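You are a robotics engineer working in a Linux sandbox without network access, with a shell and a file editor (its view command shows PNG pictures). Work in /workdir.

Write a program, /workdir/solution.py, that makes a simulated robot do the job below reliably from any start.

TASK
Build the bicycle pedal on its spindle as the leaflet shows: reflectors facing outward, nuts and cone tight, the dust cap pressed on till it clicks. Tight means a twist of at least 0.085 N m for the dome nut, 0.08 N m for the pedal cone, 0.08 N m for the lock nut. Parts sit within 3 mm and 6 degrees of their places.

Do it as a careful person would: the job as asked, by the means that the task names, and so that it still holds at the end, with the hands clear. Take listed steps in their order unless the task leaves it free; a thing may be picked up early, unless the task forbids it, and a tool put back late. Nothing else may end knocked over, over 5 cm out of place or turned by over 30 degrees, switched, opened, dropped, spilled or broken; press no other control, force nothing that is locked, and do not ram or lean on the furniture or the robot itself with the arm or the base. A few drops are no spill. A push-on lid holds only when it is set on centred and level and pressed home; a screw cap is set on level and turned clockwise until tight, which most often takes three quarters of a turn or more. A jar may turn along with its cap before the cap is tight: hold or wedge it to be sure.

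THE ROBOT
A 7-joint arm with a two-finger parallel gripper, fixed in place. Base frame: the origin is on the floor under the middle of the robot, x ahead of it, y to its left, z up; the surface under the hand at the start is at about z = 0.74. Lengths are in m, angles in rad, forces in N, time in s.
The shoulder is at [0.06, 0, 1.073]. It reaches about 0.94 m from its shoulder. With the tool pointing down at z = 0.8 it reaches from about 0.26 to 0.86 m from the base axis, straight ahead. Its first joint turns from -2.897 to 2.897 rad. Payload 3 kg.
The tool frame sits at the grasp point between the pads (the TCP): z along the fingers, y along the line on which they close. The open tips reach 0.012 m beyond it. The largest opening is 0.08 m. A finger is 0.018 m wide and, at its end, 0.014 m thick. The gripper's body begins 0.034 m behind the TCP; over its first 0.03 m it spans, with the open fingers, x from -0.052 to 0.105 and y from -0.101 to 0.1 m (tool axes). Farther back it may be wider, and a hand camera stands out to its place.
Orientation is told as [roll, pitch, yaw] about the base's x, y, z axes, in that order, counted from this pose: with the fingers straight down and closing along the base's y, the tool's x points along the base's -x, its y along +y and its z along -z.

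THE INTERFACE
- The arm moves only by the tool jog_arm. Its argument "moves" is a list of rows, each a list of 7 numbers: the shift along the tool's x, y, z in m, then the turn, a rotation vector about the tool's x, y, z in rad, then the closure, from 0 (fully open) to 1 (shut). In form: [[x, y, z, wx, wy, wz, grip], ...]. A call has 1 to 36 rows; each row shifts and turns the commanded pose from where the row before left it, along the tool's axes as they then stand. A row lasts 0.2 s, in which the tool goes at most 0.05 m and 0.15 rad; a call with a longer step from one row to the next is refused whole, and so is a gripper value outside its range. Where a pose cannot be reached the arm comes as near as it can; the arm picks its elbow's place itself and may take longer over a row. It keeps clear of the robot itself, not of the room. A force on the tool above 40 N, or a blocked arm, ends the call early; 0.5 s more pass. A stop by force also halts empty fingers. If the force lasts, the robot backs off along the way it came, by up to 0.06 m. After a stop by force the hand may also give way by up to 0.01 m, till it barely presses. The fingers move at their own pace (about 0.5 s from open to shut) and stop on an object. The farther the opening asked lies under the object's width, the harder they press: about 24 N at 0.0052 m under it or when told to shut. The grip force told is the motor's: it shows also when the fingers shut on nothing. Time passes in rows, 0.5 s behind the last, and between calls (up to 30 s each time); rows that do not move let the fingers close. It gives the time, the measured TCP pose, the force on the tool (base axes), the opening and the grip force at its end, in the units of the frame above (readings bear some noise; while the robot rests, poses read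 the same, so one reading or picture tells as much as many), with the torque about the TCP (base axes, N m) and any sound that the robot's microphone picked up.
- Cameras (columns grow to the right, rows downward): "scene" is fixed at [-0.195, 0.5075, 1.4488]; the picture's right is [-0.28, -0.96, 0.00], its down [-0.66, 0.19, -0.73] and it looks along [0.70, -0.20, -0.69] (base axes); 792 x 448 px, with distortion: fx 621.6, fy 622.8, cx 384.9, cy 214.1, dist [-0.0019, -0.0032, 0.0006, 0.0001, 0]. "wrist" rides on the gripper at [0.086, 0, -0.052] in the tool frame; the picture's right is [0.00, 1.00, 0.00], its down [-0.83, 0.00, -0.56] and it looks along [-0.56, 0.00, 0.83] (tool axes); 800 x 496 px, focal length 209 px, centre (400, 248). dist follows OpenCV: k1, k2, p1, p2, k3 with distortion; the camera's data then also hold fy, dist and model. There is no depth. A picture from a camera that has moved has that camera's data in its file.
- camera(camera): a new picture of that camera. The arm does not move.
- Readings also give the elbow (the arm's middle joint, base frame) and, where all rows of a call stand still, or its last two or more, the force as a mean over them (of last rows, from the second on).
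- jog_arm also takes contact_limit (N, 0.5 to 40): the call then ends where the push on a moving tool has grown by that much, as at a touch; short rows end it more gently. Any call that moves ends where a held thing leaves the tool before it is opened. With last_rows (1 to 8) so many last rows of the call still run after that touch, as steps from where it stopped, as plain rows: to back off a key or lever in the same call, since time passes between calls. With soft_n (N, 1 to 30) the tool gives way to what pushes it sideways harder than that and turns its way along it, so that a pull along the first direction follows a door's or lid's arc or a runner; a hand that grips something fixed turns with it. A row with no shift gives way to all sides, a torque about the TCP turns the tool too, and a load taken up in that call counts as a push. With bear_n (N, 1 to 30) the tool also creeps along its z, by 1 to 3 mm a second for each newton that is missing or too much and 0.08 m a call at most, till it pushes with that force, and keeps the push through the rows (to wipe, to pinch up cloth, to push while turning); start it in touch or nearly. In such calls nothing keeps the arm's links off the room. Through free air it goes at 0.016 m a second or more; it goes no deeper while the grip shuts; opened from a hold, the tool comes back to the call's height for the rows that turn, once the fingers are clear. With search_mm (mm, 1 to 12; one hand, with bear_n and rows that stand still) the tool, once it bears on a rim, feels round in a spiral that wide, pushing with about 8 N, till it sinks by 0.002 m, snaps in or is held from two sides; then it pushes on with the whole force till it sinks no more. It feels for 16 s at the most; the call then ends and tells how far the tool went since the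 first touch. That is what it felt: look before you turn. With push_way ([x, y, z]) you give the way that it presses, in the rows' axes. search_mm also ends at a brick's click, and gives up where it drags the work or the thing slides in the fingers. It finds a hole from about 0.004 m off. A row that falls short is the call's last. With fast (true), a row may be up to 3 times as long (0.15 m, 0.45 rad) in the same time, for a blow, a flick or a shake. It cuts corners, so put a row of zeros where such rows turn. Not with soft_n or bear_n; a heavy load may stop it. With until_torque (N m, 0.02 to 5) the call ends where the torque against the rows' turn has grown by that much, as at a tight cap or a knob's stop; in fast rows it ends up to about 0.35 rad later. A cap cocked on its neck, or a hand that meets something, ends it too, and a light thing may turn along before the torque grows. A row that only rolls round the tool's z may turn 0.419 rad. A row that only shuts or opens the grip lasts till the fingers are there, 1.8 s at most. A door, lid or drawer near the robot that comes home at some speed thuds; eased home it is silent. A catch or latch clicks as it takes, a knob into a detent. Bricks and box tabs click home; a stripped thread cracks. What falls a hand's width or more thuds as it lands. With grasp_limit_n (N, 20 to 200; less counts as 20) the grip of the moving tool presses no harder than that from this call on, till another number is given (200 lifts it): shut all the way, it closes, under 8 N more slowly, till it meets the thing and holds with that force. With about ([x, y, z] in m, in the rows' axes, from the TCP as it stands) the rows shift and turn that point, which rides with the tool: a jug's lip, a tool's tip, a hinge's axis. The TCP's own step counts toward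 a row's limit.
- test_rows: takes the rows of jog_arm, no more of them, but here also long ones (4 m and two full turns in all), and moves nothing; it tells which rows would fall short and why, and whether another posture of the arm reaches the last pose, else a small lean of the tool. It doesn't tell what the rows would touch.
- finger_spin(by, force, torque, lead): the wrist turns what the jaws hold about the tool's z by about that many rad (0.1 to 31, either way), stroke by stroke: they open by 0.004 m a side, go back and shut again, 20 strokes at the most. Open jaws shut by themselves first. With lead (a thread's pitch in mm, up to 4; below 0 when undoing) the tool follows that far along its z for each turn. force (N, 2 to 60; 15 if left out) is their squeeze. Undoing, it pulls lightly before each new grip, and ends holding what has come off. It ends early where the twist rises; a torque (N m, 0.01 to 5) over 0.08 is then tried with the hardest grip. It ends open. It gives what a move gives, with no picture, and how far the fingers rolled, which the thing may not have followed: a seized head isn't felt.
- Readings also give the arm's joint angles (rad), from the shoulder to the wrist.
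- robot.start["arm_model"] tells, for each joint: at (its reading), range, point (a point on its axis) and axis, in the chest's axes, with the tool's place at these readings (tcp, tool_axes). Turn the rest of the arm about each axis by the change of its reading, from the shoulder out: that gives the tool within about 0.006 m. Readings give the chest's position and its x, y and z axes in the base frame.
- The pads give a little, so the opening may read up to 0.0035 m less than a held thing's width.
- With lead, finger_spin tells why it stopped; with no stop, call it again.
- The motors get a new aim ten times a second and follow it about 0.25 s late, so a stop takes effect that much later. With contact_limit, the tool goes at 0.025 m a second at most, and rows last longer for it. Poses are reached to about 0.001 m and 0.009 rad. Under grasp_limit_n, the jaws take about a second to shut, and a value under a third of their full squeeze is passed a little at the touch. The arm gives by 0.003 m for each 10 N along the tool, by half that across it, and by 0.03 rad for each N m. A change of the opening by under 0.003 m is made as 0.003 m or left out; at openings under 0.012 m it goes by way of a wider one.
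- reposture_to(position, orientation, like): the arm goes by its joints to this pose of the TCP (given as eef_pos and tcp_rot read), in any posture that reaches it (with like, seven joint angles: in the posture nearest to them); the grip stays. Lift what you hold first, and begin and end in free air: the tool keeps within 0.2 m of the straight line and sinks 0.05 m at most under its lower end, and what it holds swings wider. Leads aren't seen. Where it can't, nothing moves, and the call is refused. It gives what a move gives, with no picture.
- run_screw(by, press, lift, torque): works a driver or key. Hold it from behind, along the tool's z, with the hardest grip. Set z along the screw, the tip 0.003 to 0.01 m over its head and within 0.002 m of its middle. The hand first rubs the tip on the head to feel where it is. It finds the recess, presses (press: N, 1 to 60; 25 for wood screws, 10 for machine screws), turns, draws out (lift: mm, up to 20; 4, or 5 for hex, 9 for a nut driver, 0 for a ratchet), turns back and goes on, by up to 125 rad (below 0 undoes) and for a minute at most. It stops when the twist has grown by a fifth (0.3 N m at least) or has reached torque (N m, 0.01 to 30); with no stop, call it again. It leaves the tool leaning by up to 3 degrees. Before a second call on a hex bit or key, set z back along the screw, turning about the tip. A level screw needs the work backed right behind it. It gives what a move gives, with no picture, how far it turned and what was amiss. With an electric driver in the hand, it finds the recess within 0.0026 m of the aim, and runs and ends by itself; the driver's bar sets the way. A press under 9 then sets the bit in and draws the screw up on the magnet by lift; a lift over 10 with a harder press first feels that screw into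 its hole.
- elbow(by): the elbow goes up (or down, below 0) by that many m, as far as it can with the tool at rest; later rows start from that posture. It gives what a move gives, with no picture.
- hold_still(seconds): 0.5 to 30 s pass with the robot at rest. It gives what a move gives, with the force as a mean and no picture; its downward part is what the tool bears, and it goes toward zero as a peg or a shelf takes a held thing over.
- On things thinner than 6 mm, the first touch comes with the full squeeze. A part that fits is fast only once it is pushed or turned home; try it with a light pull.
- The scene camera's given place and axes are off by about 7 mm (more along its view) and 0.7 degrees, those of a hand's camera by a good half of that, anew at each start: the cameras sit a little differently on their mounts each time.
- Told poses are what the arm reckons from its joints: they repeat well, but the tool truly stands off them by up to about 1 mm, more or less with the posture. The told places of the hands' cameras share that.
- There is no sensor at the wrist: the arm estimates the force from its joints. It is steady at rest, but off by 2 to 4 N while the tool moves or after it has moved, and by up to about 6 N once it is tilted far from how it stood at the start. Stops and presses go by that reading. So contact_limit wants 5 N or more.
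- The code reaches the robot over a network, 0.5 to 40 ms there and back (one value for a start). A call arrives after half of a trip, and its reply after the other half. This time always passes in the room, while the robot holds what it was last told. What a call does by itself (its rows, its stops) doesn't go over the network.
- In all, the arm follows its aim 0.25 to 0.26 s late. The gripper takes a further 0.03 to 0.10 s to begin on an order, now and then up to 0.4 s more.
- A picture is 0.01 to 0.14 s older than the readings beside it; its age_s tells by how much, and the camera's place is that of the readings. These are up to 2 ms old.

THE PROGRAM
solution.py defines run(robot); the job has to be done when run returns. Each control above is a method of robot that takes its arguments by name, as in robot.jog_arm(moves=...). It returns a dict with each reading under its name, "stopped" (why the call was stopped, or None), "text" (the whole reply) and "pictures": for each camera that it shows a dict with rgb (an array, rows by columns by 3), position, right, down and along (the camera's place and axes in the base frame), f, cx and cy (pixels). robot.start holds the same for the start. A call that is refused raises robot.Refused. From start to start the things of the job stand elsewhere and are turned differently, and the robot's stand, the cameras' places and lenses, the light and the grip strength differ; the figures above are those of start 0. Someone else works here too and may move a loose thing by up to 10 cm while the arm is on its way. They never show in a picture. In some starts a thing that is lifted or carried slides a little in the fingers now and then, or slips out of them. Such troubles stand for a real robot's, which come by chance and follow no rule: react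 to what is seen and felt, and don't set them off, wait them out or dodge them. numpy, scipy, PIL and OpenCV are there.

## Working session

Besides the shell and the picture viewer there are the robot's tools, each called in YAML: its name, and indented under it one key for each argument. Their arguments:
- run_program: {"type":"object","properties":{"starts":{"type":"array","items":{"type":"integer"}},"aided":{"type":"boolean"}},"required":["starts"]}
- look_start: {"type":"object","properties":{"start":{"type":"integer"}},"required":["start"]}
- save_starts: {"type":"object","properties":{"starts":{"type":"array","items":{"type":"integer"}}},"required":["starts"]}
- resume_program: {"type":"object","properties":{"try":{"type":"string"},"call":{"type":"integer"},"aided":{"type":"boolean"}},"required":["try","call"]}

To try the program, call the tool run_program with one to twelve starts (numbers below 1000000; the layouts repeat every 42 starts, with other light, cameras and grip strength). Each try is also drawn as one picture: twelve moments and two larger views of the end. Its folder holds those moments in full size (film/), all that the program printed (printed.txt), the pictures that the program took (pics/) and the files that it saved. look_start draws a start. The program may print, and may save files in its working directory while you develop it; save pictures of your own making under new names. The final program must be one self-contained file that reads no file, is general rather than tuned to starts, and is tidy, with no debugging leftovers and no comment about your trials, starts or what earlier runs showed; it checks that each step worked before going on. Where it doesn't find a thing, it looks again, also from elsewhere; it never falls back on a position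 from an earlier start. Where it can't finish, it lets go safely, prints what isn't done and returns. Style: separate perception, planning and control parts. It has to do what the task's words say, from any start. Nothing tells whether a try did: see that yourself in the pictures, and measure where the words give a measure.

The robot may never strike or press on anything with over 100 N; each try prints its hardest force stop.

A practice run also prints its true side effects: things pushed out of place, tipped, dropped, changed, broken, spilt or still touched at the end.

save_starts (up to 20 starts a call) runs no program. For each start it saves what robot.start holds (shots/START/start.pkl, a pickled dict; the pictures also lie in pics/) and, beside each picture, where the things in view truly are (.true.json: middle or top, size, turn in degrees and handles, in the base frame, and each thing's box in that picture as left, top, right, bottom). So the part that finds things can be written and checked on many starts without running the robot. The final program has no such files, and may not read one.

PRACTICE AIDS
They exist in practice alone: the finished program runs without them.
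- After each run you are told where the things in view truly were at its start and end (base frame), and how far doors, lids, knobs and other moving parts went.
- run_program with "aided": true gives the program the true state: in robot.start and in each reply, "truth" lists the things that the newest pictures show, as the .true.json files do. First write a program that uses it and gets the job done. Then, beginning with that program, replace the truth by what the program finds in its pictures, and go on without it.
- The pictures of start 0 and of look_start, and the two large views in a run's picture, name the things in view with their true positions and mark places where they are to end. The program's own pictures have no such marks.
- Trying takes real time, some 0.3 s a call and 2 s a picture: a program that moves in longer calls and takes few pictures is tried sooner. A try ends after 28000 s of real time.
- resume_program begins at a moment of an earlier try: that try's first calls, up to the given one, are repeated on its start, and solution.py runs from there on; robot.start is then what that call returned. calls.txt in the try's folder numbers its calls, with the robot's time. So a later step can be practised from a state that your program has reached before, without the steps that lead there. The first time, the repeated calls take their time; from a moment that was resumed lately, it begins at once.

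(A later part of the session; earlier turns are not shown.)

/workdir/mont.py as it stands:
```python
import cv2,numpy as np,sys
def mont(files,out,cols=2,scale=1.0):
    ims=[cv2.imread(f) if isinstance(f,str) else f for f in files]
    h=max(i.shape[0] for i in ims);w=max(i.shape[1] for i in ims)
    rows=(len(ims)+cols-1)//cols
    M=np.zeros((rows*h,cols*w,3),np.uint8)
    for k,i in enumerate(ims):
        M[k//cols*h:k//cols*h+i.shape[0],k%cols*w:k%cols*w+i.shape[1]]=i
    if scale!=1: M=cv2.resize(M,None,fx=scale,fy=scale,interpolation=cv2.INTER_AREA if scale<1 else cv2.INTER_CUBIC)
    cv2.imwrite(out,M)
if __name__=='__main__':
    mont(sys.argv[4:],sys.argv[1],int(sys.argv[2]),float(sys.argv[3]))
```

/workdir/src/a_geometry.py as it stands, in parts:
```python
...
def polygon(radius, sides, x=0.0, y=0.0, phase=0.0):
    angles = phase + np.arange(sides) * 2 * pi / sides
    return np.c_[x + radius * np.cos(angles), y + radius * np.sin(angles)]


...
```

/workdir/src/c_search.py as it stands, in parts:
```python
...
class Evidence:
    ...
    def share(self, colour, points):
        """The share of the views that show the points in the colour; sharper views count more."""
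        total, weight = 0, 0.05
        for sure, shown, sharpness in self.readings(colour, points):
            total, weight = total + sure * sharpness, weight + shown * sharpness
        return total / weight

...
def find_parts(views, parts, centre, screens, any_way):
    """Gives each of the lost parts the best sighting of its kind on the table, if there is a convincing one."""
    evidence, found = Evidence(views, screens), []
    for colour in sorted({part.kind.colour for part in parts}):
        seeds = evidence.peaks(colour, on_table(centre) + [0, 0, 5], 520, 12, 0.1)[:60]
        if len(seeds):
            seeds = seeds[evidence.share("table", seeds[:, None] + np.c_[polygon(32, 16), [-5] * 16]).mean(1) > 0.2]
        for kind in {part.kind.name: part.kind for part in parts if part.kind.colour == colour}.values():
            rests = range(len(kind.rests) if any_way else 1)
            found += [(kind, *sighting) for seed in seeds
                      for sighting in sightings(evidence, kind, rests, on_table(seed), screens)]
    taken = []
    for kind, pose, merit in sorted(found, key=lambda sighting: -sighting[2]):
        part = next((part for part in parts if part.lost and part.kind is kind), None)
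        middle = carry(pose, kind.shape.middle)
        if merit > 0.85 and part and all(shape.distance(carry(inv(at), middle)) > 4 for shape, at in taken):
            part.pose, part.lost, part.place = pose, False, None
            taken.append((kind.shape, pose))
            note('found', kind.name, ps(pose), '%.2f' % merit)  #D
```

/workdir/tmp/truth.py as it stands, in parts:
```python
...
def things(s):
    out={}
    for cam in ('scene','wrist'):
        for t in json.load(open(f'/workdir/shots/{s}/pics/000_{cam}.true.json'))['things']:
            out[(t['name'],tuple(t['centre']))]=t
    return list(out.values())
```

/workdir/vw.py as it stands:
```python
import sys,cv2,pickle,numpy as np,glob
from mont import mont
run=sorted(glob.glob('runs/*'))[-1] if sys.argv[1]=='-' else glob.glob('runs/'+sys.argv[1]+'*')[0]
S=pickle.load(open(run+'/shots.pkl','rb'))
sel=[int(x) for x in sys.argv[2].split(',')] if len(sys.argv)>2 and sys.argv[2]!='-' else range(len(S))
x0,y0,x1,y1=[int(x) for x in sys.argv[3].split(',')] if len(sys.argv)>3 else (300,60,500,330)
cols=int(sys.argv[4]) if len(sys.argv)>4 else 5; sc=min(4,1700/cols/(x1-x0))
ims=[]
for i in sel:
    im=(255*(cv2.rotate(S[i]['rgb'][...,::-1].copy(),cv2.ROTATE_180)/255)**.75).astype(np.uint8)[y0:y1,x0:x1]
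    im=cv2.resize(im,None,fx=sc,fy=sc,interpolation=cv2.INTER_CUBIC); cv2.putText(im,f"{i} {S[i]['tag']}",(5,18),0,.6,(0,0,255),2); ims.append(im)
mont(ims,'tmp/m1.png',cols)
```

```bash
cd /workdir && cat tmp/f_job_old.py; tail -50 runs/024_start0/solution.py
```

```text
# ======================================================================================
# The job
# ======================================================================================

IN_HAND = np.array([1.5, 0.3, 1.0, 0.015, 0.06, 0.05])
SEATED = np.array([1.5, 1.5, 1.0, 0.015, 0.015, 0.08])
FRAME_Z, TREAD_Z, PLATE_Z, BARREL_TOP = 38.6, 3.1, 71.2, 83.5


class Workshop:
    """Knows where things are, and fetches parts."""

    def __init__(self, arm):
        self.arm = arm
        self.stand = self.tray = self.leaflet = None
        self.parts = []
        self.held = self.hold = None

    def obstacles(self, *but):
        things = [(STAND, self.stand), (TRAY, self.tray), (LEAFLET, self.leaflet)]
        things += [(part.kind.shape, part.pose) for part in self.parts if part not in (self.held, *but)]
        return [(shape, pose) for shape, pose in things if pose is not None]

    def screens(self, *but):
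        """The things that may hide a part from the camera."""
        near = self.arm.aim[:3, 3]
        things = [thing for thing in self.obstacles(*but) if norm(thing[1][:2, 3] - near[:2]) < 250]
        return things + ([(self.held.kind.shape, self.arm.measured @ self.hold)] if self.held not in (None, *but) else [])

    def travel(self, goal):
        load = [(self.held.kind.shape, self.hold)] if self.held else []
        self.arm.go(*route(self.arm.aim, goal, self.arm.gap, self.obstacles(), load))

    def pick(self, part, use_cost=lambda hold: 0):
        arm, kind = self.arm, part.kind
        tool = grasp_for_fitting(kind, part.pose, self.obstacles(part), use_cost)
        if tool is None:
            raise Setback("no grasp")
        arm.jaws(kind.width + SPARE_GAP)
        self.travel(drawn_in(shift(z=26) @ tool @ shift(x=-25)))
        above = arm.look(); tag(kind.name + ' top')
        sigma = ON_TABLE * [1, 1, 1, 1, 1, 1 if kind.period else 1e-4]
        if kind is REFLECTOR_KIND:
            sigma = np.array([3, 3, 0.3, 0.02, 0.02, 0.1])
        seen = fit_pose(kind.shape, part.pose, [above], sigma, COARSE, self.screens(part))
        tool = seen @ inv(part.pose) @ tool
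        arm.go(drawn_in(shift(z=26) @ tool), tool, stride=15)
        close = arm.look(); tag(kind.name + ' pre')
        part.pose = fit_pose(kind.shape, seen, [above, close], sigma, FINE, self.screens(part))
        note(kind.name, ps(part.pose), 'agree %.2f' % agreement(kind.shape, part.pose, [above, close], self.screens(part)),
             'off', (inv(close.tool) @ part.pose @ inv(seen) @ tool)[:3, 3].round(2))
        arm.jaws(0)
        if abs(arm.gap - kind.width + 1) > 2.5:
            raise Setback(f"the jaws closed to {arm.gap:.1f} mm on the {kind.name}")
        hold = inv(close.tool) @ part.pose
        self.held, self.hold = part, shift(y=-carry(hold, [0, 0, kind.grip_height - 6])[1]) @ hold
        arm.go(drawn_in(shift(z=22) @ arm.aim), stride=10)

    def check_hold(self):
        """Looks at the part in the fingers; returns the view."""
        view, kind = self.arm.look(), self.held.kind
        sigma = IN_HAND * [1, 1, 1, 1, 1, 1 if kind.period else 1e-3]
        pivot = shift(*carry(inv(self.hold), [0, 0, 5]))
        spins = (0, -0.13, 0.13, -0.26, 0.26) if kind in (FRAME_KIND, PLATE_KIND) else (0,)
        guesses = [view.tool @ shift(z=5 + slide) @ turn(y=pitch) @ shift(z=-5) @ self.hold @ turn(z=spin)
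                   for slide in (0, 4) for pitch in (0, -0.1, 0.1) for spin in spins]
        seen, score = best_fit(kind.shape, guesses, [view], sigma, axes=view.tool[:3, :3], pivot=pivot)
        hold = inv(view.tool) @ seen
        note(' held change', (hold - self.hold)[:3, 3].round(2), np.degrees(rotvec(hold @ inv(self.hold))).round(1),
             'agree %.2f <- %.2f' % (agreement(kind.shape, seen, [view]), agreement(kind.shape, view.tool @ self.hold, [view])))
        if not (kind.grip_height > 20 or kind is PLATE_KIND) and abs((hold - self.hold)[2, 3]) < 1.5:
            seen = fit_pose(kind.shape, view.tool @ self.hold, [view], [1.5, .3, .1, .005, .005, .1 if kind.period else 1e-4], (4, 3, 2.5, 2, 1.5, 1.5), axes=view.tool[:3, :3])
            hold = inv(view.tool) @ seen
            note(' tight z  ', (hold - self.hold)[:3, 3].round(2), np.degrees(rotvec(hold @ inv(self.hold))).round(1), '%.2f' % agreement(kind.shape, seen, [view]))
        self.hold = hold
        return view

    def release(self, gap=None):
        part = self.held
        part.pose = self.arm.measured @ self.hold
        self.held = None
        self.arm.jaws(gap or part.kind.width + 10)


class Assembly:
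    """The leaflet's steps."""

    def __init__(self, shop):
        self.shop, self.arm = shop, shop.arm
        self.frame, self.treads, self.plate = None, {}, None

    def loose(self, kind):
        return min((part for part in self.shop.parts if part.kind is kind and not part.fitted),
                   key=lambda part: norm(part.pose[:2, 3] - self.shop.stand[:2, 3]))

    def placing_cost(self, kind, seat, hold):
        tool = seat @ inv(hold)
        if not reachable(tool):
            return np.inf
        return twist_cost(tool) + crowding(clearances(tool, kind.width + 10, [(LEAFLET, self.shop.leaflet)]), 30)

    def best_seat(self, kind, seats, hold):
        return min(((self.placing_cost(kind, seat, hold), seat) for seat in seats), key=lambda pair: pair[0])

    def inspect(self, headings, height=165.0):
        """Views of the stand from those headings (counted from its long axis) that the arm can take up."""
        stand, views = self.shop.stand, []
        tools = [stand @ tool_pose((0, 0, height), heading) @ shift(x=-15) for heading in headings]
        tools = sorted((tool for tool in tools if reachable(tool)), key=twist_of)
        if abs(twist_of(tools[-1]) - twist_of(self.arm.aim)) < abs(twist_of(tools[0]) - twist_of(self.arm.aim)):
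            tools.reverse()
        for tool in tools:
            self.shop.travel(tool)
            views.append(self.arm.look()); tag('inspect')
        return views

    def remeasure(self, part, views, sigma=SEATED):
        screens = self.shop.screens(part)
        guesses = [part.pose @ upright(0, 0, rise, spin) for rise in (0, 4) for spin in (0, -0.15, 0.15)]
        part.pose, score = best_fit(part.kind.shape, guesses, views, sigma, screens)
        note(' seen', part.kind.name, ps(inv(self.shop.stand) @ part.pose), '%.2f' % score)
        return score

    def hover(self, seat, rise):
        """Brings the held part that far over its seat, and looks at how it hangs."""
        self.shop.travel(shift(z=rise) @ seat @ inv(self.shop.hold))
        self.shop.check_hold(); tag('hover')

    def line_up(self, seat, rise):
        """Comes to that far over the seat, always by the same short way so that the joints' play repeats."""
        arm, hold = self.arm, self.shop.hold
        goal = shift(z=rise) @ seat
        tool = goal @ inv(hold)
        run_in = carry(turn(z=bearing_of(seat[:3, 3])), [0, 2, 4])
        for _ in range(4):
            arm.move(shift(*run_in) @ tool, tool, tool, sync=False)
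            miss = (goal - arm.measured @ hold)[:2, 3]
            note('  line', miss.round(2))
            if norm(miss) < 0.2:
                break
            tool = shift(*miss) @ tool
        return shift(z=-rise) @ tool

    def lower(self, tool, seat, rise, stride=4.0, limit=6):
        """Lowers the held part to that far over its seat, or till it stays stuck; returns how far over it is then."""
        left = np.inf
        while True:
            self.arm.move(shift(z=rise) @ tool, stride=stride, contact_limit=limit)
            before, left = left, (self.arm.measured @ self.shop.hold - seat)[2, 3]
            note('  lowered to', (self.arm.measured @ self.shop.hold - seat)[:3, 3].round(2), self.arm.force, bool(self.arm.reading['stopped']))
            if not self.arm.reading["stopped"] or left < rise + 1.5 or before - left < 1.5:
                return left

    def simple(self, kind, seats, entry, rise, hover=10):
        part = self.loose(kind)
        self.shop.pick(part, lambda hold: self.best_seat(kind, seats, hold)[0] if kind.headings else 0)
        seat = self.best_seat(kind, seats, self.shop.hold)[1]
        self.hover(seat, entry + hover)
        tool = self.line_up(seat, entry + 1.5)
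        left = self.lower(tool, seat, rise)
        return part, seat, tool, left
def note(*a): LOG.write('# '+' '.join(map(str,a))+'\n'); LOG.flush()
D=np.radians

MOUNT8=CAMERA_MOUNT@shift(.71,-.55,4.26)@turn(0,-.00113,-.0017)
def shop8(robot):
    arm=Arm(Spy(robot)); arm.mount=MOUNT8; s=Workshop(arm)
    s.stand=upright(287.4,501.4,740,D(-44.8)); s.tray=upright(416.2,440.5,740,D(-53.2)); s.leaflet=upright(531,661,740,D(-40))@shift(y=-96.5)
    s.parts=[Part(k,s.tray@p) for k,p in TRAY_PLACES]
    for k,x,y,a in ((FRAME_KIND,214.9,366.7,83),(TREAD_KIND,76.5,572.9,-62),(TREAD_KIND,289,573.9,-135),(DOME_KIND,460,290.2,0),(DOME_KIND,152.2,662,0),(CONE_KIND,312.9,288.4,0),(LOCK_NUT_KIND,373.8,362.3,143),(CAP_KIND,174.2,601.9,0)):
        s.parts.append(Part(k,upright(x,y,740,D(a))))
    return s
def rounds(seat,n=24): return [seat@turn(z=2*pi*i/n) for i in range(n)]
def built8(robot):
    s=shop8(robot); st=s.stand; P=s.parts
    for i,p in ((0,shift(z=36)),(5,shift(z=38.5)),(6,upright(-28,0,41.6,pi)),(7,shift(28,0,41.6)),(2,shift(37.7,0,49.5)),(3,upright(-37.7,0,49.5,pi)),(4,shift(z=109.5)),(9,shift(-28,0,113.5))):
        P[i].pose=st@p; P[i].fitted=True
    return s
LOOKOUT_Z=1065.
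def lookout(place,back=0.,aside=0.,twist=0.):
    bearing=bearing_of(place)
    spot=carry(upright(place[0],place[1],LOOKOUT_Z,bearing),[-back,aside,0])
    return drawn_in(tool_pose(spot,bearing+twist))
def run(robot):
    arm=Arm(Spy(robot)); s=Workshop(arm)
    try:
        for view in (View(robot.start['pictures']['scene']),View(robot.start['pictures']['wrist'],arm.mount,arm.gap)):
            E=Evidence([view]); tray,a=find_tray(E,SHOULDER,900)
            if a>.55:
                stand,b=find_stand(E,tray)
                if b>.45: break
        V=[]
        side=np.sign(wrap(bearing_of(arm.aim[:3,3])-bearing_of(stand[:3,3])))
        arm.go(shift(z=max(0,LOOKOUT_Z-arm.aim[2,3]))@arm.aim)
        for aside in (side,-side):
            arm.go(lookout(stand[:3,3],60,130*aside)); V.append(arm.look()); tag('high')
        E=Evidence(V); s.tray,a=find_tray(E,tray[:3,3],150); s.stand,b=find_stand(E,s.tray); s.leaflet,c=find_leaflet(E,s.stand)
        out='%.2f %.2f %.2f'%(a,b,c)
        bearing=bearing_of(s.stand[:3,3])
        def side_view(k):
            spot=s.stand[:3,3]+carry(turn(z=yaw_of(s.leaflet)),[270*k,-20,190])
            t=drawn_in(tool_pose(spot,bearing_of(spot)))
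            if norm(t[:2,3])<330: t=shift(*((330/norm(t[:2,3])-1)*t[:2,3]))@t
            s.travel(t); V.append(arm.look()); tag('side')
        side_view(side)
        for i,tw in enumerate(np.radians([-100,-45,10,65,120,180])):
            s.travel(drawn_in(tool_pose(s.stand[:3,3]+[0,0,170],bearing+tw)@shift(x=-15))); V.append(arm.look()); tag('ring')
        side_view(-side)
        SHOTS[0]['found']=(s.tray,s.stand,s.leaflet)
        print(out,arm.reading['time'],round(time.time()-T0))
    finally: dump()
```

```bash
cd /workdir && cat exp8.py body.py; ls runs
```

```text
MOUNT8=CAMERA_MOUNT@shift(.71,-.55,4.26)@turn(0,-.00113,-.0017)
def shop8(robot):
    arm=Arm(Spy(robot)); arm.mount=MOUNT8; s=Workshop(arm)
    s.stand=upright(287.4,501.4,740,D(-44.8)); s.tray=upright(416.2,440.5,740,D(-53.2)); s.leaflet=upright(531,661,740,D(-40))@shift(y=-96.5)
    s.parts=[Part(k,s.tray@p) for k,p in TRAY_PLACES]
    for k,x,y,a in ((FRAME_KIND,214.9,366.7,83),(TREAD_KIND,76.5,572.9,-62),(TREAD_KIND,289,573.9,-135),(DOME_KIND,460,290.2,0),(DOME_KIND,152.2,662,0),(CONE_KIND,312.9,288.4,0),(LOCK_NUT_KIND,373.8,362.3,143),(CAP_KIND,174.2,601.9,0)):
        s.parts.append(Part(k,upright(x,y,740,D(a))))
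    return s
def rounds(seat,n=24): return [seat@turn(z=2*pi*i/n) for i in range(n)]
def built8(robot):
    s=shop8(robot); st=s.stand; P=s.parts
    for i,p in ((0,shift(z=36)),(5,shift(z=38.5)),(6,upright(-28,0,41.6,pi)),(7,shift(28,0,41.6)),(2,shift(37.7,0,49.5)),(3,upright(-37.7,0,49.5,pi)),(4,shift(z=109.5)),(9,shift(-28,0,113.5))):
        P[i].pose=st@p; P[i].fitted=True
    return s
def run(robot):
    s=built8(robot); A=Assembly(s); a=s.arm; st=s.stand
    def true(name,near):
        a.look(); T=SHOTS[-1]['truth']
        c=[t for t in T if t['name']==name]
        t=min(c,key=lambda t:norm(1000*np.array(t['centre'][:2])-near[:2])) if c else None
        return t and (t['foot_top_z'][0],t['yaw'])
    def rows(r,**kw):
        a.reading=a.robot.jog_arm(moves=r,**kw); return a.reading
    z=[0.]*5
    try:
        for i,p in ((1,shift(z=117.8)),(10,shift(z=123))): s.parts[i].pose=st@p; s.parts[i].fitted=True
        a.look()
        part=A.loose(LOCK_NUT_KIND); s.pick(part); H=s.hold
        h=heading_of(inv(s.hold)); seat=upright(*st[:2,3],740+133,D(135+30)-h); c=seat[:3,3]
        A.hover(seat,22); tool=A.line_up(seat,12.5); A.lower(tool,seat,0,1,5); print('lock foot',ps(inv(st)@a.measured@s.hold))
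        rows([z+[0,1.]]*3,bear_n=6,search_mm=4); a.aim=a.measured; print('lock foot',ps(inv(st)@a.measured@s.hold)); s.held=None
        go=1-22/80
        r=rows([z+[.419,1.]]*5+[z+[0,1.],z+[0,go]]); a.closure=go; a.aim=a.measured
        end=tool_pose((*st[:2,3],740+134.2+12),D(135+30-120)); a.move(end)
        n=0
        for i in range(24):
            t=a.reading['time']
            r=rows([z+[0,go]]+[z+[-.419,go]]*5+[z+[0,go],z+[0,1.]]+[z+[.419,1.]]*5,until_torque=.12)
            print(i,'%.1f'%(r['time']-t),'%.0f'%np.degrees(wrap(heading_of(a.measured)-heading_of(end))),'%.1f'%a.gap,r['moment'][2],(r['stopped'] or '')[:170 if n==0 else 12],r.get('heard'),true('lock nut',c))
            if r['stopped']:
                n+=1; a.aim=a.measured; a.jaws(22); a.move(end)
                if n>5: break
        a.jaws(22); a.move(end)
        for i in range(3):
            r=rows([z+[0,go]]+[z+[-.419,go]]*5+[z+[0,go],z+[0,1.]]+[z+[.2095,1.]]*10)
            print('free',r['stopped'],r.get('heard'),r['moment'][2],'%.1f'%a.gap,true('lock nut',c),true('pedal cone',c))
        for i in range(8):
            r=rows([z+[.1,1.]]+[z+[0,1.]]*2); print('step',r['moment'][2],'%.1f'%a.gap,r.get('heard'),true('lock nut',c))
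    finally: dump()
002_start1
005_start8
006_start8
007_start8
008_start8
009_start8
010_start8
011_start8
012_start8
013_start8
014_start8
015_start8
016_start8
017_start8
018_start8
019_start8
020_start8
021_start8
022_start8
023_start8
024_start0
024_start10
024_start16
024_start2
024_start22
024_start27
024_start28
024_start35
024_start36
024_start37
024_start6
024_start7
025_start8
```

```bash
cd /workdir && python3 - <<'E'
import re
s=open('src/c_search.py').read()
s=s.replace('''520, 12, 0.1)[:60]
        if len(seeds):
            seeds = seeds[evidence.share("table", seeds[:, None] + np.c_[polygon(32, 16), [-5] * 16]).mean(1) > 0.2]
''','''520, 12, 0.1)
        if len(seeds):
            seeds = seeds[evidence.share("table", seeds[:, None] + np.c_[polygon(32, 16), [-5] * 16]).mean(1) > 0.25]
''')
open('src/c_search.py','w').write(s)
E
time python3 tmp/s3.py
```

```text
0 5s fram 1/0, trea 1/0, trea 1/0, dust 1, cone 1, dome 1, dome 1, lock 1/1 min merit 1.08 tray [ 1. -1.] [1. 0.] 
2 5s fram 2/0, trea 1/-0, trea 2/-0, dust 2, cone 2, dome 1, dome 2, lock 2/0 min merit 1.25 tray [ 1. -1.] [ 1. -1.] 
6 5s fram 1/0, trea 1/1, trea 0/0, dust 1, cone 0, dome 0, dome 0, lock 2/1 min merit 1.12 tray [-0. -2.] [-0. -0.] 
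7 5s fram 0/0, trea 1/-0, trea 1/0, dust 1, cone 1, dome 0, dome 0, lock 1/-1 min merit 1.19 tray [2. 2.] [1. 0.] 
10 6s fram 1/-0, trea 0/-1, trea 1/0, dust 0, cone 1, dome 0, dome 1, lock 1/-0 min merit 1.34 tray [ 1. -1.] [ 1. -0.] (921.43 143.08 740.00 yaw -87.8 tilt 0.0 0.0)
16 5s fram 1/-0, trea 1/-1, trea 3/62, dust 1, cone 1, dome 1, dome 0, lock 0/-4 min merit 0.91 tray [2. 1.] [1. 0.] 
22 5s fram 1/-0, trea 1/-0, trea 1/0, dust 1, cone 1, dome 1, dome 1, lock 1/-1 min merit 1.19 tray [ 1. -2.] [ 1. -0.] 
27 5s fram 2/-0, trea 1/0, trea 1/-0, dust 1, cone 1, dome 1, dome 1, lock 0/-2 min merit 1.17 tray [ 2. -0.] [ 0. -1.] 
28 5s fram 0/0, trea 1/1, trea 1/1, dust 1, cone 1, dome 1, dome 1, lock 1/0 min merit 1.11 tray [ 1. -2.] [-0. -1.] 
35 6s fram 1/-0, trea 1/0, trea 1/0, dust 1, cone 1, dome 1, dome 1, lock 1/1 min merit 1.18 tray [ 1. -1.] [1. 1.] (822.11 295.70 740.00 yaw -91.1 tilt 0.0 0.0)
36 5s fram 1/-0, trea 1/-0, trea 1/0, dust 1, cone 0, dome 1, dome 1, lock 1/2 min merit 1.35 tray [-0.  1.] [-0.  2.] 
37 5s fram 1/-0, trea 1/-0, trea 1/1, dust 1, cone 1, dome 2, dome 1, lock 1/0 min merit 1.10 tray [-2. -0.] [-0. -0.] 
real	1m1.213s
user	1m1.062s
sys	0m1.637s
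```

```bash
cd /workdir && cat > tmp/d1.py <<'E'
exec(open('tmp/lib.py').read())
from collections import defaultdict
MINE={'pedal frame','rubber tread','dome nut','pedal cone','lock nut','dust cap'}
T=things(8)
for t in T: print(t['name'],np.round(1000*np.array(t['centre'])),np.round(1000*np.array(t.get('size',[0]))),t.get('foot_top_z'))
E
python3 tmp/d1.py; cat tmp/truth.py
```

```text
pedal ball race [473. 367. 762.] [19. 19.  5.] [0.76, 0.765]
pedal ball race [519. 410. 762.] [19. 19.  5.] [0.76, 0.765]
pedal frame [216. 366. 782.] [88. 31. 84.] [0.74, 0.824]
rubber tread [ 78. 571. 774.] [27. 24. 68.] [0.74, 0.808]
pedal reflector [448. 506. 779.] [ 6. 16. 59.] [0.75, 0.809]
rubber tread [289. 572. 774.] [27. 24. 68.] [0.74, 0.808]
pedal reflector [477. 466. 779.] [ 6. 16. 59.] [0.75, 0.809]
end plate [416. 439. 764.] [88. 31.  4.] [0.762, 0.766]
dome nut [154. 660. 747.] [14. 14. 15.] [0.74, 0.755]
dome nut [460. 289. 747.] [14. 14. 15.] [0.74, 0.755]
pedal cone [313. 287. 745.] [20. 20. 10.] [0.74, 0.75]
lock nut [374. 361. 744.] [16. 14.  8.] [0.74, 0.748]
dust cap [175. 601. 757.] [30. 30. 35.] [0.74, 0.775]
pedal parts board [458. 433. 753.] [184. 124.  26.] [0.74, 0.766]
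pedal leaflet [531. 661. 873.] [420. 193. 265.] [0.74, 1.005]
import json,numpy as np,glob
def things(s):
    out={}
    for cam in ('scene','wrist'):
        for t in json.load(open(f'/workdir/shots/{s}/pics/000_{cam}.true.json'))['things']:
            out[(t['name'],tuple(t['centre']))]=t
    return list(out.values())
```

```bash
cd /workdir && python3 vw.py 024_start37 0,1,2,9 - 2 2>&1 | tail -2
```

```text
                 ~~~^^^
ValueError: invalid literal for int() with base 10: '-'
```

View /workdir/tmp/m1.png

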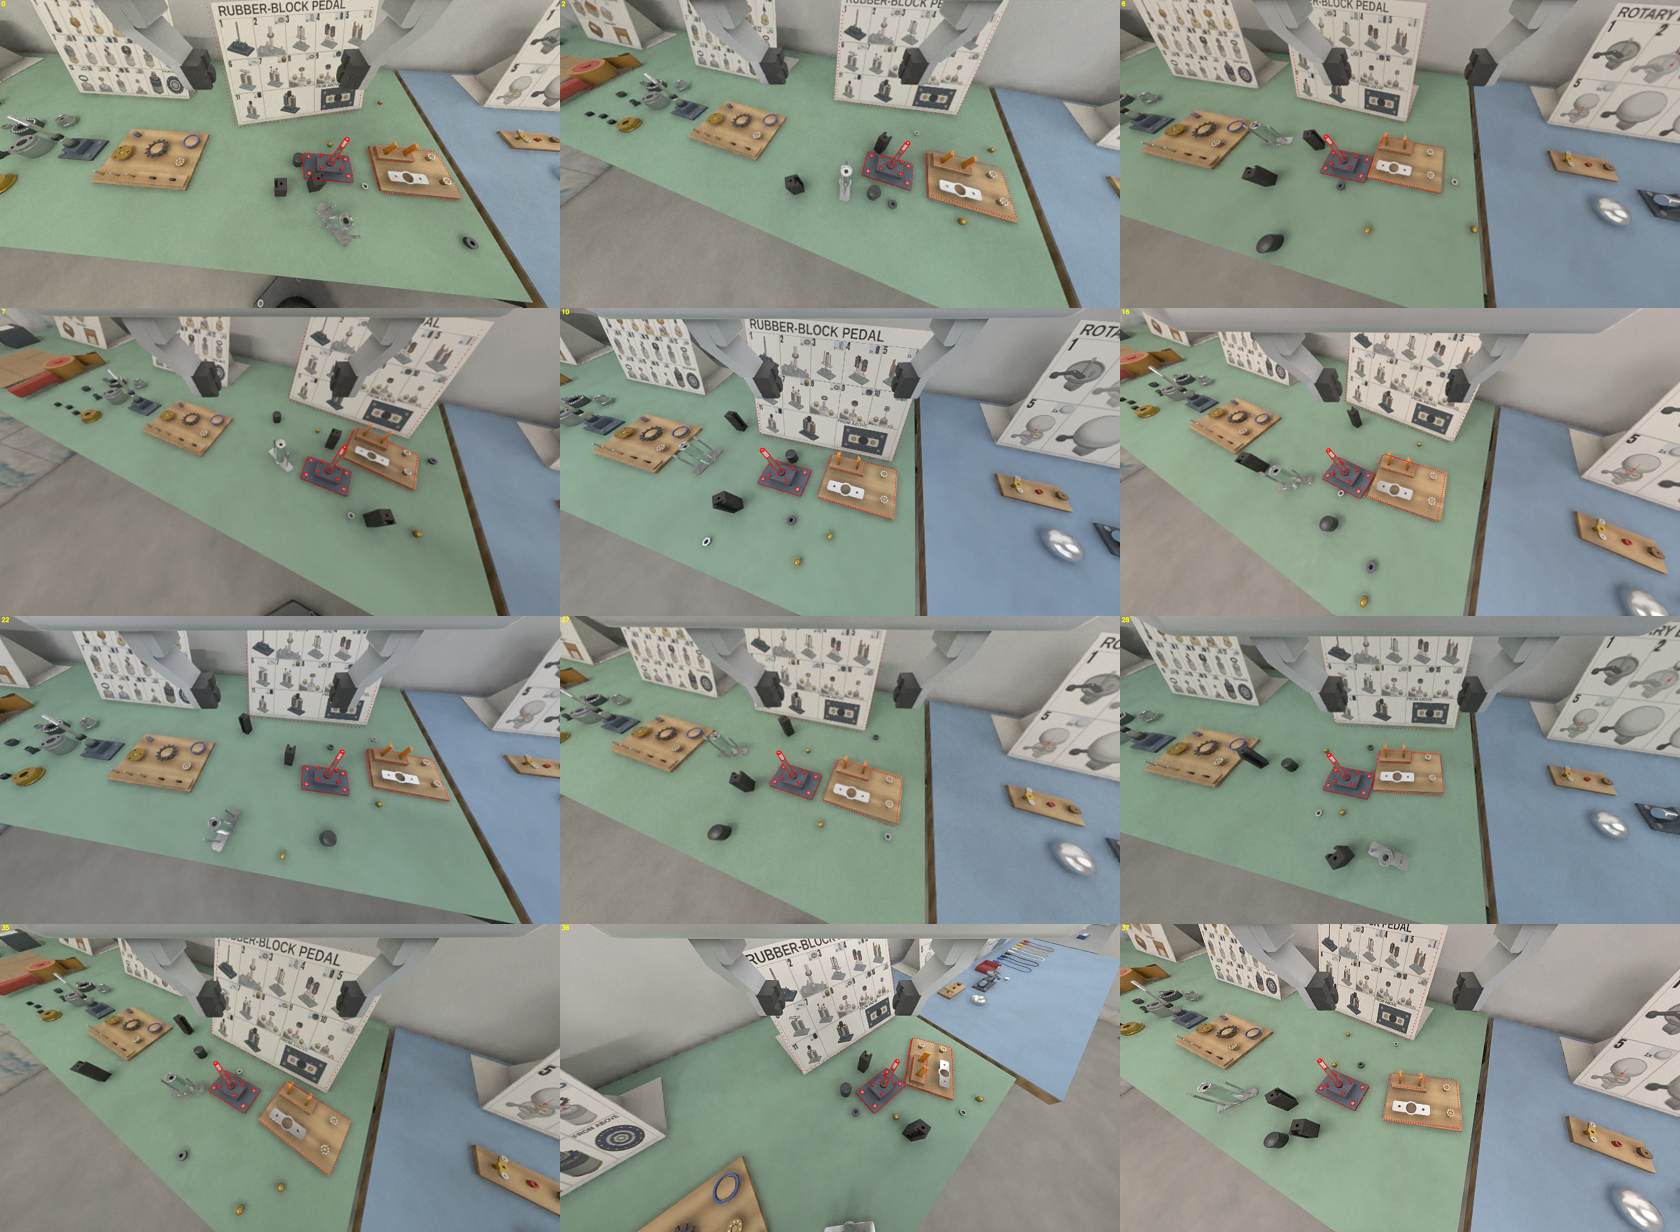

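```bash
cd /workdir && for r in 018 021 022 023; do echo == $r; grep -h finger_spin runs/${r}_start8/log.txt | tail -4 | cut -c1-420; done; tail -12 runs/023_start8/printed.txt | cut -c1-260; tail -14 runs/025_start8/printed.txt | cut -c1-200
```

```text
== 018
72 finger_spin {'by': 1.1, 'lead': 1.0, 'torque': 0.1} t543 [267.3 520.9 866.5] [-0.009, 0.007, 1.78] F[-1.4, 0.2, -0.9] M[0.01, -0.05, 0.13] g22.3/0 {'fingers rolled': 1.1, 'strokes': 2}
74 finger_spin {'by': 1.1, 'lead': 1.0, 'torque': 0.1} t552 [267.5 520.5 866. ] [-0.005, 0.005, 1.779] F[0.3, -1.6, -0.9] M[0.17, 0.17, 0.05] g21.6/0 {'fingers rolled': 1.1, 'strokes': 2}
76 finger_spin {'by': 1.1, 'lead': 1.0, 'torque': 0.1} t560 [267.7 520.8 866. ] [-0.009, 0.003, 1.777] F[-0.6, -1.0, -0.2] M[0.21, 0.01, 0.09] g22.1/0 {'fingers rolled': 1.1, 'strokes': 2}
78 finger_spin {'by': 1.1, 'lead': 1.0, 'torque': 0.1} t576 [267.4 520.9 866.4] [-0.003, 0.009, 2.599] F[-0.9, -0.3, -1.4] M[0.1, 0.01, 0.03] g22.6/0 {'fingers rolled': 0.785, 'strokes': 2}
== 021
25 r123 finger_spin {'by': 1.1, 'lead': 1.0, 'torque': 0.15} t812 [287.8 501.6 877.6] [-0.003, -0.005, 1.819] F[-1.8, 0.5, 0.2] M[-0.08, -0.2, 0.1] g30.0/0 {'fingers rolled': 1.1, 'strokes': 2}
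27 r132 finger_spin {'by': 1.1, 'lead': 1.0, 'torque': 0.15} t826 [287.5 501.  877.4] [0.002, 0.0, 2.749] F[0.2, 0.0, -1.3] M[0.16, -0.07, -0.02] g30.0/0 {'fingers rolled': 0.052, 'strokes': 2}
54 r165 finger_spin {'by': 1.0471975511965976, 'lead': 1.0, 'torque': 0.15} t868 [290.3 501.2 898.8] [0.011, 0.004, 1.82] F[-0.9, 0.5, -0.3] M[-0.04, -0.04, 0.06] g22.6/0 {'fingers rolled': 1.047, 'strokes': 1}
56 r167 finger_spin {'by': 1.0471975511965976, 'lead': 1.0, 'torque': 0.15} t872 [289.6 501.2 898.5] [0.004, -0.005, 2.871] F[-1.0, -0.8, 1.2] M[0.16, -0.09, 0.01] g0.0/22 {'heard': 'thud', 'fingers rolled': 0.0, 'strokes': 0}
== 022
54 r369 finger_spin {'by': 1.0, 'lead': 1, 'torque': 0.2} t1090 [268.4 521.6 866.8] [0.001, -0.002, 1.879] F[-0.7, 0.3, -0.7] M[0.08, -0.08, 0.02] g22.1/0 {'fingers rolled': 0.995, 'strokes': 1}
56 r383 finger_spin {'by': 1.0, 'lead': 1, 'torque': 0.3} t1099 [268.  521.7 866.9] [0.0, 0.002, 1.878] F[-1.1, 0.5, 1.2] M[0.07, -0.01, 0.03] g22.1/0 {'fingers rolled': 0.995, 'strokes': 1}
58 r396 finger_spin {'by': 1.0, 'lead': 1, 'torque': 0.5} t1107 [268.2 521.3 867. ] [0.002, -0.002, 1.882] F[-0.2, 2.0, 0.1] M[-0.13, -0.07, 0.02] g22.1/0 {'fingers rolled': 0.995, 'strokes': 1}
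60 r409 finger_spin {'by': 1.0, 'lead': 1, 'torque': 1.0} t1115 [268.2 521.2 867.1] [-0.004, 0.004, 1.883] F[-3.2, 0.0, -0.1] M[0.09, -0.29, -0.02] g21.8/0 {'fingers rolled': 0.995, 'strokes': 1}
== 023
step [-0.01, -0.21, 0.06] 2.616 ([0.308, 0.48, 0.861], 38.0, 0)
step [0.0, -0.07, 0.13] 2.519 ([0.308, 0.48, 0.862], 35.0, 0)
step [0.08, -0.02, 0.16] 2.423 ([0.308, 0.48, 0.862], 35.0, 0)
step [-0.05, -0.01, 0.11] 2.318 ([0.308, 0.48, 0.862], 35.0, 0)
step [-0.28, -0.02, 0.17] 2.224 ([0.308, 0.48, 0.862], 35.0, 0)
step [-0.02, 0.05, 0.07] 2.114 ([0.308, 0.481, 0.862], 35.0, 0)
back [0.05, -0.15, -0.02] 2.166 ([0.308, 0.481, 0.862], 38.0, 0)
back [0.05, -0.12, -0.03] 2.213 ([0.308, 0.481, 0.862], 39.0, 1)
back [-0.13, 0.05, 0.03] 2.264 ([0.308, 0.481, 0.862], 38.0, 0)
back [0.15, -0.09, -0.02] 2.314 ([0.308, 0.481, 0.862], 39.0, 1)
back [0.07, -0.14, 0.0] 2.365 ([0.308, 0.481, 0.862], 38.0, 0)
back [0.03, 0.18, -0.02] 2.416 ([0.308, 0.481, 0.862], 38.0, 0)
10 3.7 -0 13.7 0.04  None (0.877, -16.0)
11 3.6 99 13.7 0.07 stopped in r None (0.877, -37.0)
12 1.3 35 21.6 -0.01 stopped in r None (0.877, -37.0)
free None None 0.06 15.1 (0.877, -154.0) (0.863, -179.0)
free None None 0.03 15.1 (0.876, 87.0) (0.863, -179.0)
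free None None 0.0 13.7 (0.876, -15.0) (0.863, -179.0)
step 0.07 13.7 None (0.876, -20.0)
step 0.07 13.7 None (0.876, -26.0)
step 0.14 13.7 None (0.876, -32.0)
step 0.08 13.7 None (0.876, -38.0)
step 0.02 13.7 None (0.876, -43.0)
step 0.04 13.7 None (0.876, -49.0)
step 0.02 13.7 None (0.876, -55.0)
step 0.06 13.7 None (0.876, -61.0)
```

```bash
cd /workdir && grep -h -n "finger_spin\|elbow" runs/022_start8/log.txt | cut -c1-250 | tail -22; grep -n "rose\|stopped\|Stopped" runs/022_start8/printed.txt | cut -c1-300 | tail -12; grep -n -i "elbow" runs/02[1235]_start8/solution.py | grep -v "arm_balls\|= wrist\|linspace\|x={" | head; sed -n 1,40p runs/023_start8/printed.txt | cut -c1-200
```

```text
24:18 r161 finger_spin {'by': 31, 'lead': 1.0, 'torque': 0.15} t928 [287.8 500.9 888.2] [-0.002, 0.011, -0.604] F[-0.2, 1.4, 1.6] M[-0.06, 0.0, 0.03] g22.8/0 {'fingers rolled': 19.199, 'strokes': 7}
26:20 r220 finger_spin {'by': 31, 'lead': 1.0, 'torque': 0.15} t1002 [287.8 500.7 885.3] [0.007, 0.002, 0.876] F[-0.3, 0.7, -0.2] M[0.07, 0.01, 0.05] g22.8/0 {'fingers rolled': 18.012, 'strokes': 8}
63:48 r332 finger_spin {'by': 1.1, 'lead': 1, 'torque': 0.15} t1067 [310.5 473.6 866.2] [-0.004, -0.003, 1.707] F[-0.8, 1.7, 0.0] M[-0.04, -0.12, 0.02] g21.6/0 {'fingers rolled': 1.1, 'strokes': 2}
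67:52 r355 finger_spin {'by': 1.0, 'lead': 1, 'torque': 0.12} t1082 [268.3 521.  867.4] [0.0, 0.004, 2.503] F[-0.6, 1.1, -0.2] M[0.01, -0.1, 0.0] g22.6/0 {'fingers rolled': 0.209, 'strokes': 2}
69:54 r369 finger_spin {'by': 1.0, 'lead': 1, 'torque': 0.2} t1090 [268.4 521.6 866.8] [0.001, -0.002, 1.879] F[-0.7, 0.3, -0.7] M[0.08, -0.08, 0.02] g22.1/0 {'fingers rolled': 0.995, 'strokes': 1}
71:56 r383 finger_spin {'by': 1.0, 'lead': 1, 'torque': 0.3} t1099 [268.  521.7 866.9] [0.0, 0.002, 1.878] F[-1.1, 0.5, 1.2] M[0.07, -0.01, 0.03] g22.1/0 {'fingers rolled': 0.995, 'strokes': 1}
73:58 r396 finger_spin {'by': 1.0, 'lead': 1, 'torque': 0.5} t1107 [268.2 521.3 867. ] [0.002, -0.002, 1.882] F[-0.2, 2.0, 0.1] M[-0.13, -0.07, 0.02] g22.1/0 {'fingers rolled': 0.995, 'strokes': 1}
75:60 r409 finger_spin {'by': 1.0, 'lead': 1, 'torque': 1.0} t1115 [268.2 521.2 867.1] [-0.004, 0.004, 1.883] F[-3.2, 0.0, -0.1] M[0.09, -0.29, -0.02] g21.8/0 {'fingers rolled': 0.995, 'strokes': 1}
2:lock search dt 6 (0.45 0.08 139.96 yaw -90.2 tilt -0.2 -0.4) 2] F[-0.1, 2.4, -0.1]   {'the tool went since the first touch': [-0.0016, -0.0022, -0.0032], 'stopped in row 3': 'it sank and bears again, or is held from two sides; the commanded pose is now the measured one'}
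3:lock search2 dt 4 (0.41 0.07 139.86 yaw -90.1 tilt -0.2 -0.4) 4] F[-0.9, 1.9, -1.2]   {'the tool went since the first touch': [0.0, 0.0, -0.0001], 'stopped in row 3': 'it sank and bears again, or is held from two sides; the commanded pose is now the measured one'}
5:dt 75 145.5 : 18.012 strokes: 8 stopped: the twist at the wrist rose to the torque asked for 50.19030069997987
7:dome search dt 4 (27.88 1.10 118.68 yaw 133.9 tilt -0.1 -0.0) 69] F[-1.7, 0.1, 0.3]   {'the tool went since the first touch': [-0.0002, 0.0018, -0.0002], 'stopped in row 3': 'it sank and bears again, or is held from two sides; the commanded pose is now the measured one'}
9:0.12 : 0.209 strokes: 2 stopped: the twist at the wrist rose to the torque asked for None
[{'name': 'pedal ball race', 'centre': [0.289, 0.5, 0.86], 'size': [0.019, 0.019, 0.005], 'yaw': -36.0, 'tilt': 0, 'foot_top_z': [0.858, 0.863]}, {'name': 'pedal frame', 'centre': [0.289, 0.501, 0.821
dome foot (28.27 -0.07 118.98 yaw 136.5 tilt 0.2 0.0)
([0.308, 0.481, 0.866], 110.0, 0)
t861 [307.1 481.8 871.9] [0.002, 0.002, 2.924] F[-0.4, 0.2, -0.1] M[-0.07, 0.06, 0.01] g20.9/0 
0 dt 8.3 real 16.6 None None ([0.308, 0.48, 0.866], -146.0, 0)
1 dt 7.9 real 15.8 None None ([0.308, 0.481, 0.865], 15.0, 0)
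2 dt 8.4 real 15.7 None None ([0.308, 0.481, 0.865], 171.0, 0)
3 dt 8.2 real 15.5 None None ([0.308, 0.481, 0.864], -29.0, 0)
4 dt 8.2 real 15.2 None None ([0.307, 0.48, 0.864], 127.0, 0)
5 dt 8.1 real 16.8 None None ([0.308, 0.48, 0.863], -74.0, 0)
6 dt 8.5 real 17.2 None None ([0.308, 0.481, 0.863], 81.0, 0)
7 dt 8.6 real 16.1 None None ([0.308, 0.48, 0.863], -120.0, 0)
8 dt 8.6 real 16.4 None None ([0.308, 0.48, 0.862], 36.0, 0)
9 dt 8.3 real 15.0 None None ([0.308, 0.48, 0.862], -164.0, 0)
10 dt 8.2 real 15.1 None None ([0.308, 0.48, 0.861], 76.0, 0)
11 dt 7.9 real 14.6 None None ([0.307, 0.48, 0.861], 46.0, 0)
12 dt 8.4 real 15.6 None None ([0.307, 0.481, 0.861], 38.0, 0)
step [0.12, 0.14, -0.03] 2.819 ([0.308, 0.481, 0.861], 39.0, 0)
step [-0.02, -0.02, -0.06] 2.714 ([0.308, 0.481, 0.861], 40.0, 0)
step [-0.01, -0.21, 0.06] 2.616 ([0.308, 0.48, 0.861], 38.0, 0)
step [0.0, -0.07, 0.13] 2.519 ([0.308, 0.48, 0.862], 35.0, 0)
step [0.08, -0.02, 0.16] 2.423 ([0.308, 0.48, 0.862], 35.0, 0)
step [-0.05, -0.01, 0.11] 2.318 ([0.308, 0.48, 0.862], 35.0, 0)
step [-0.28, -0.02, 0.17] 2.224 ([0.308, 0.48, 0.862], 35.0, 0)
step [-0.02, 0.05, 0.07] 2.114 ([0.308, 0.481, 0.862], 35.0, 0)
back [0.05, -0.15, -0.02] 2.166 ([0.308, 0.481, 0.862], 38.0, 0)
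back [0.05, -0.12, -0.03] 2.213 ([0.308, 0.481, 0.862], 39.0, 1)
back [-0.13, 0.05, 0.03] 2.264 ([0.308, 0.481, 0.862], 38.0, 0)
back [0.15, -0.09, -0.02] 2.314 ([0.308, 0.481, 0.862], 39.0, 1)
back [0.07, -0.14, 0.0] 2.365 ([0.308, 0.481, 0.862], 38.0, 0)
back [0.03, 0.18, -0.02] 2.416 ([0.308, 0.481, 0.862], 38.0, 0)
```

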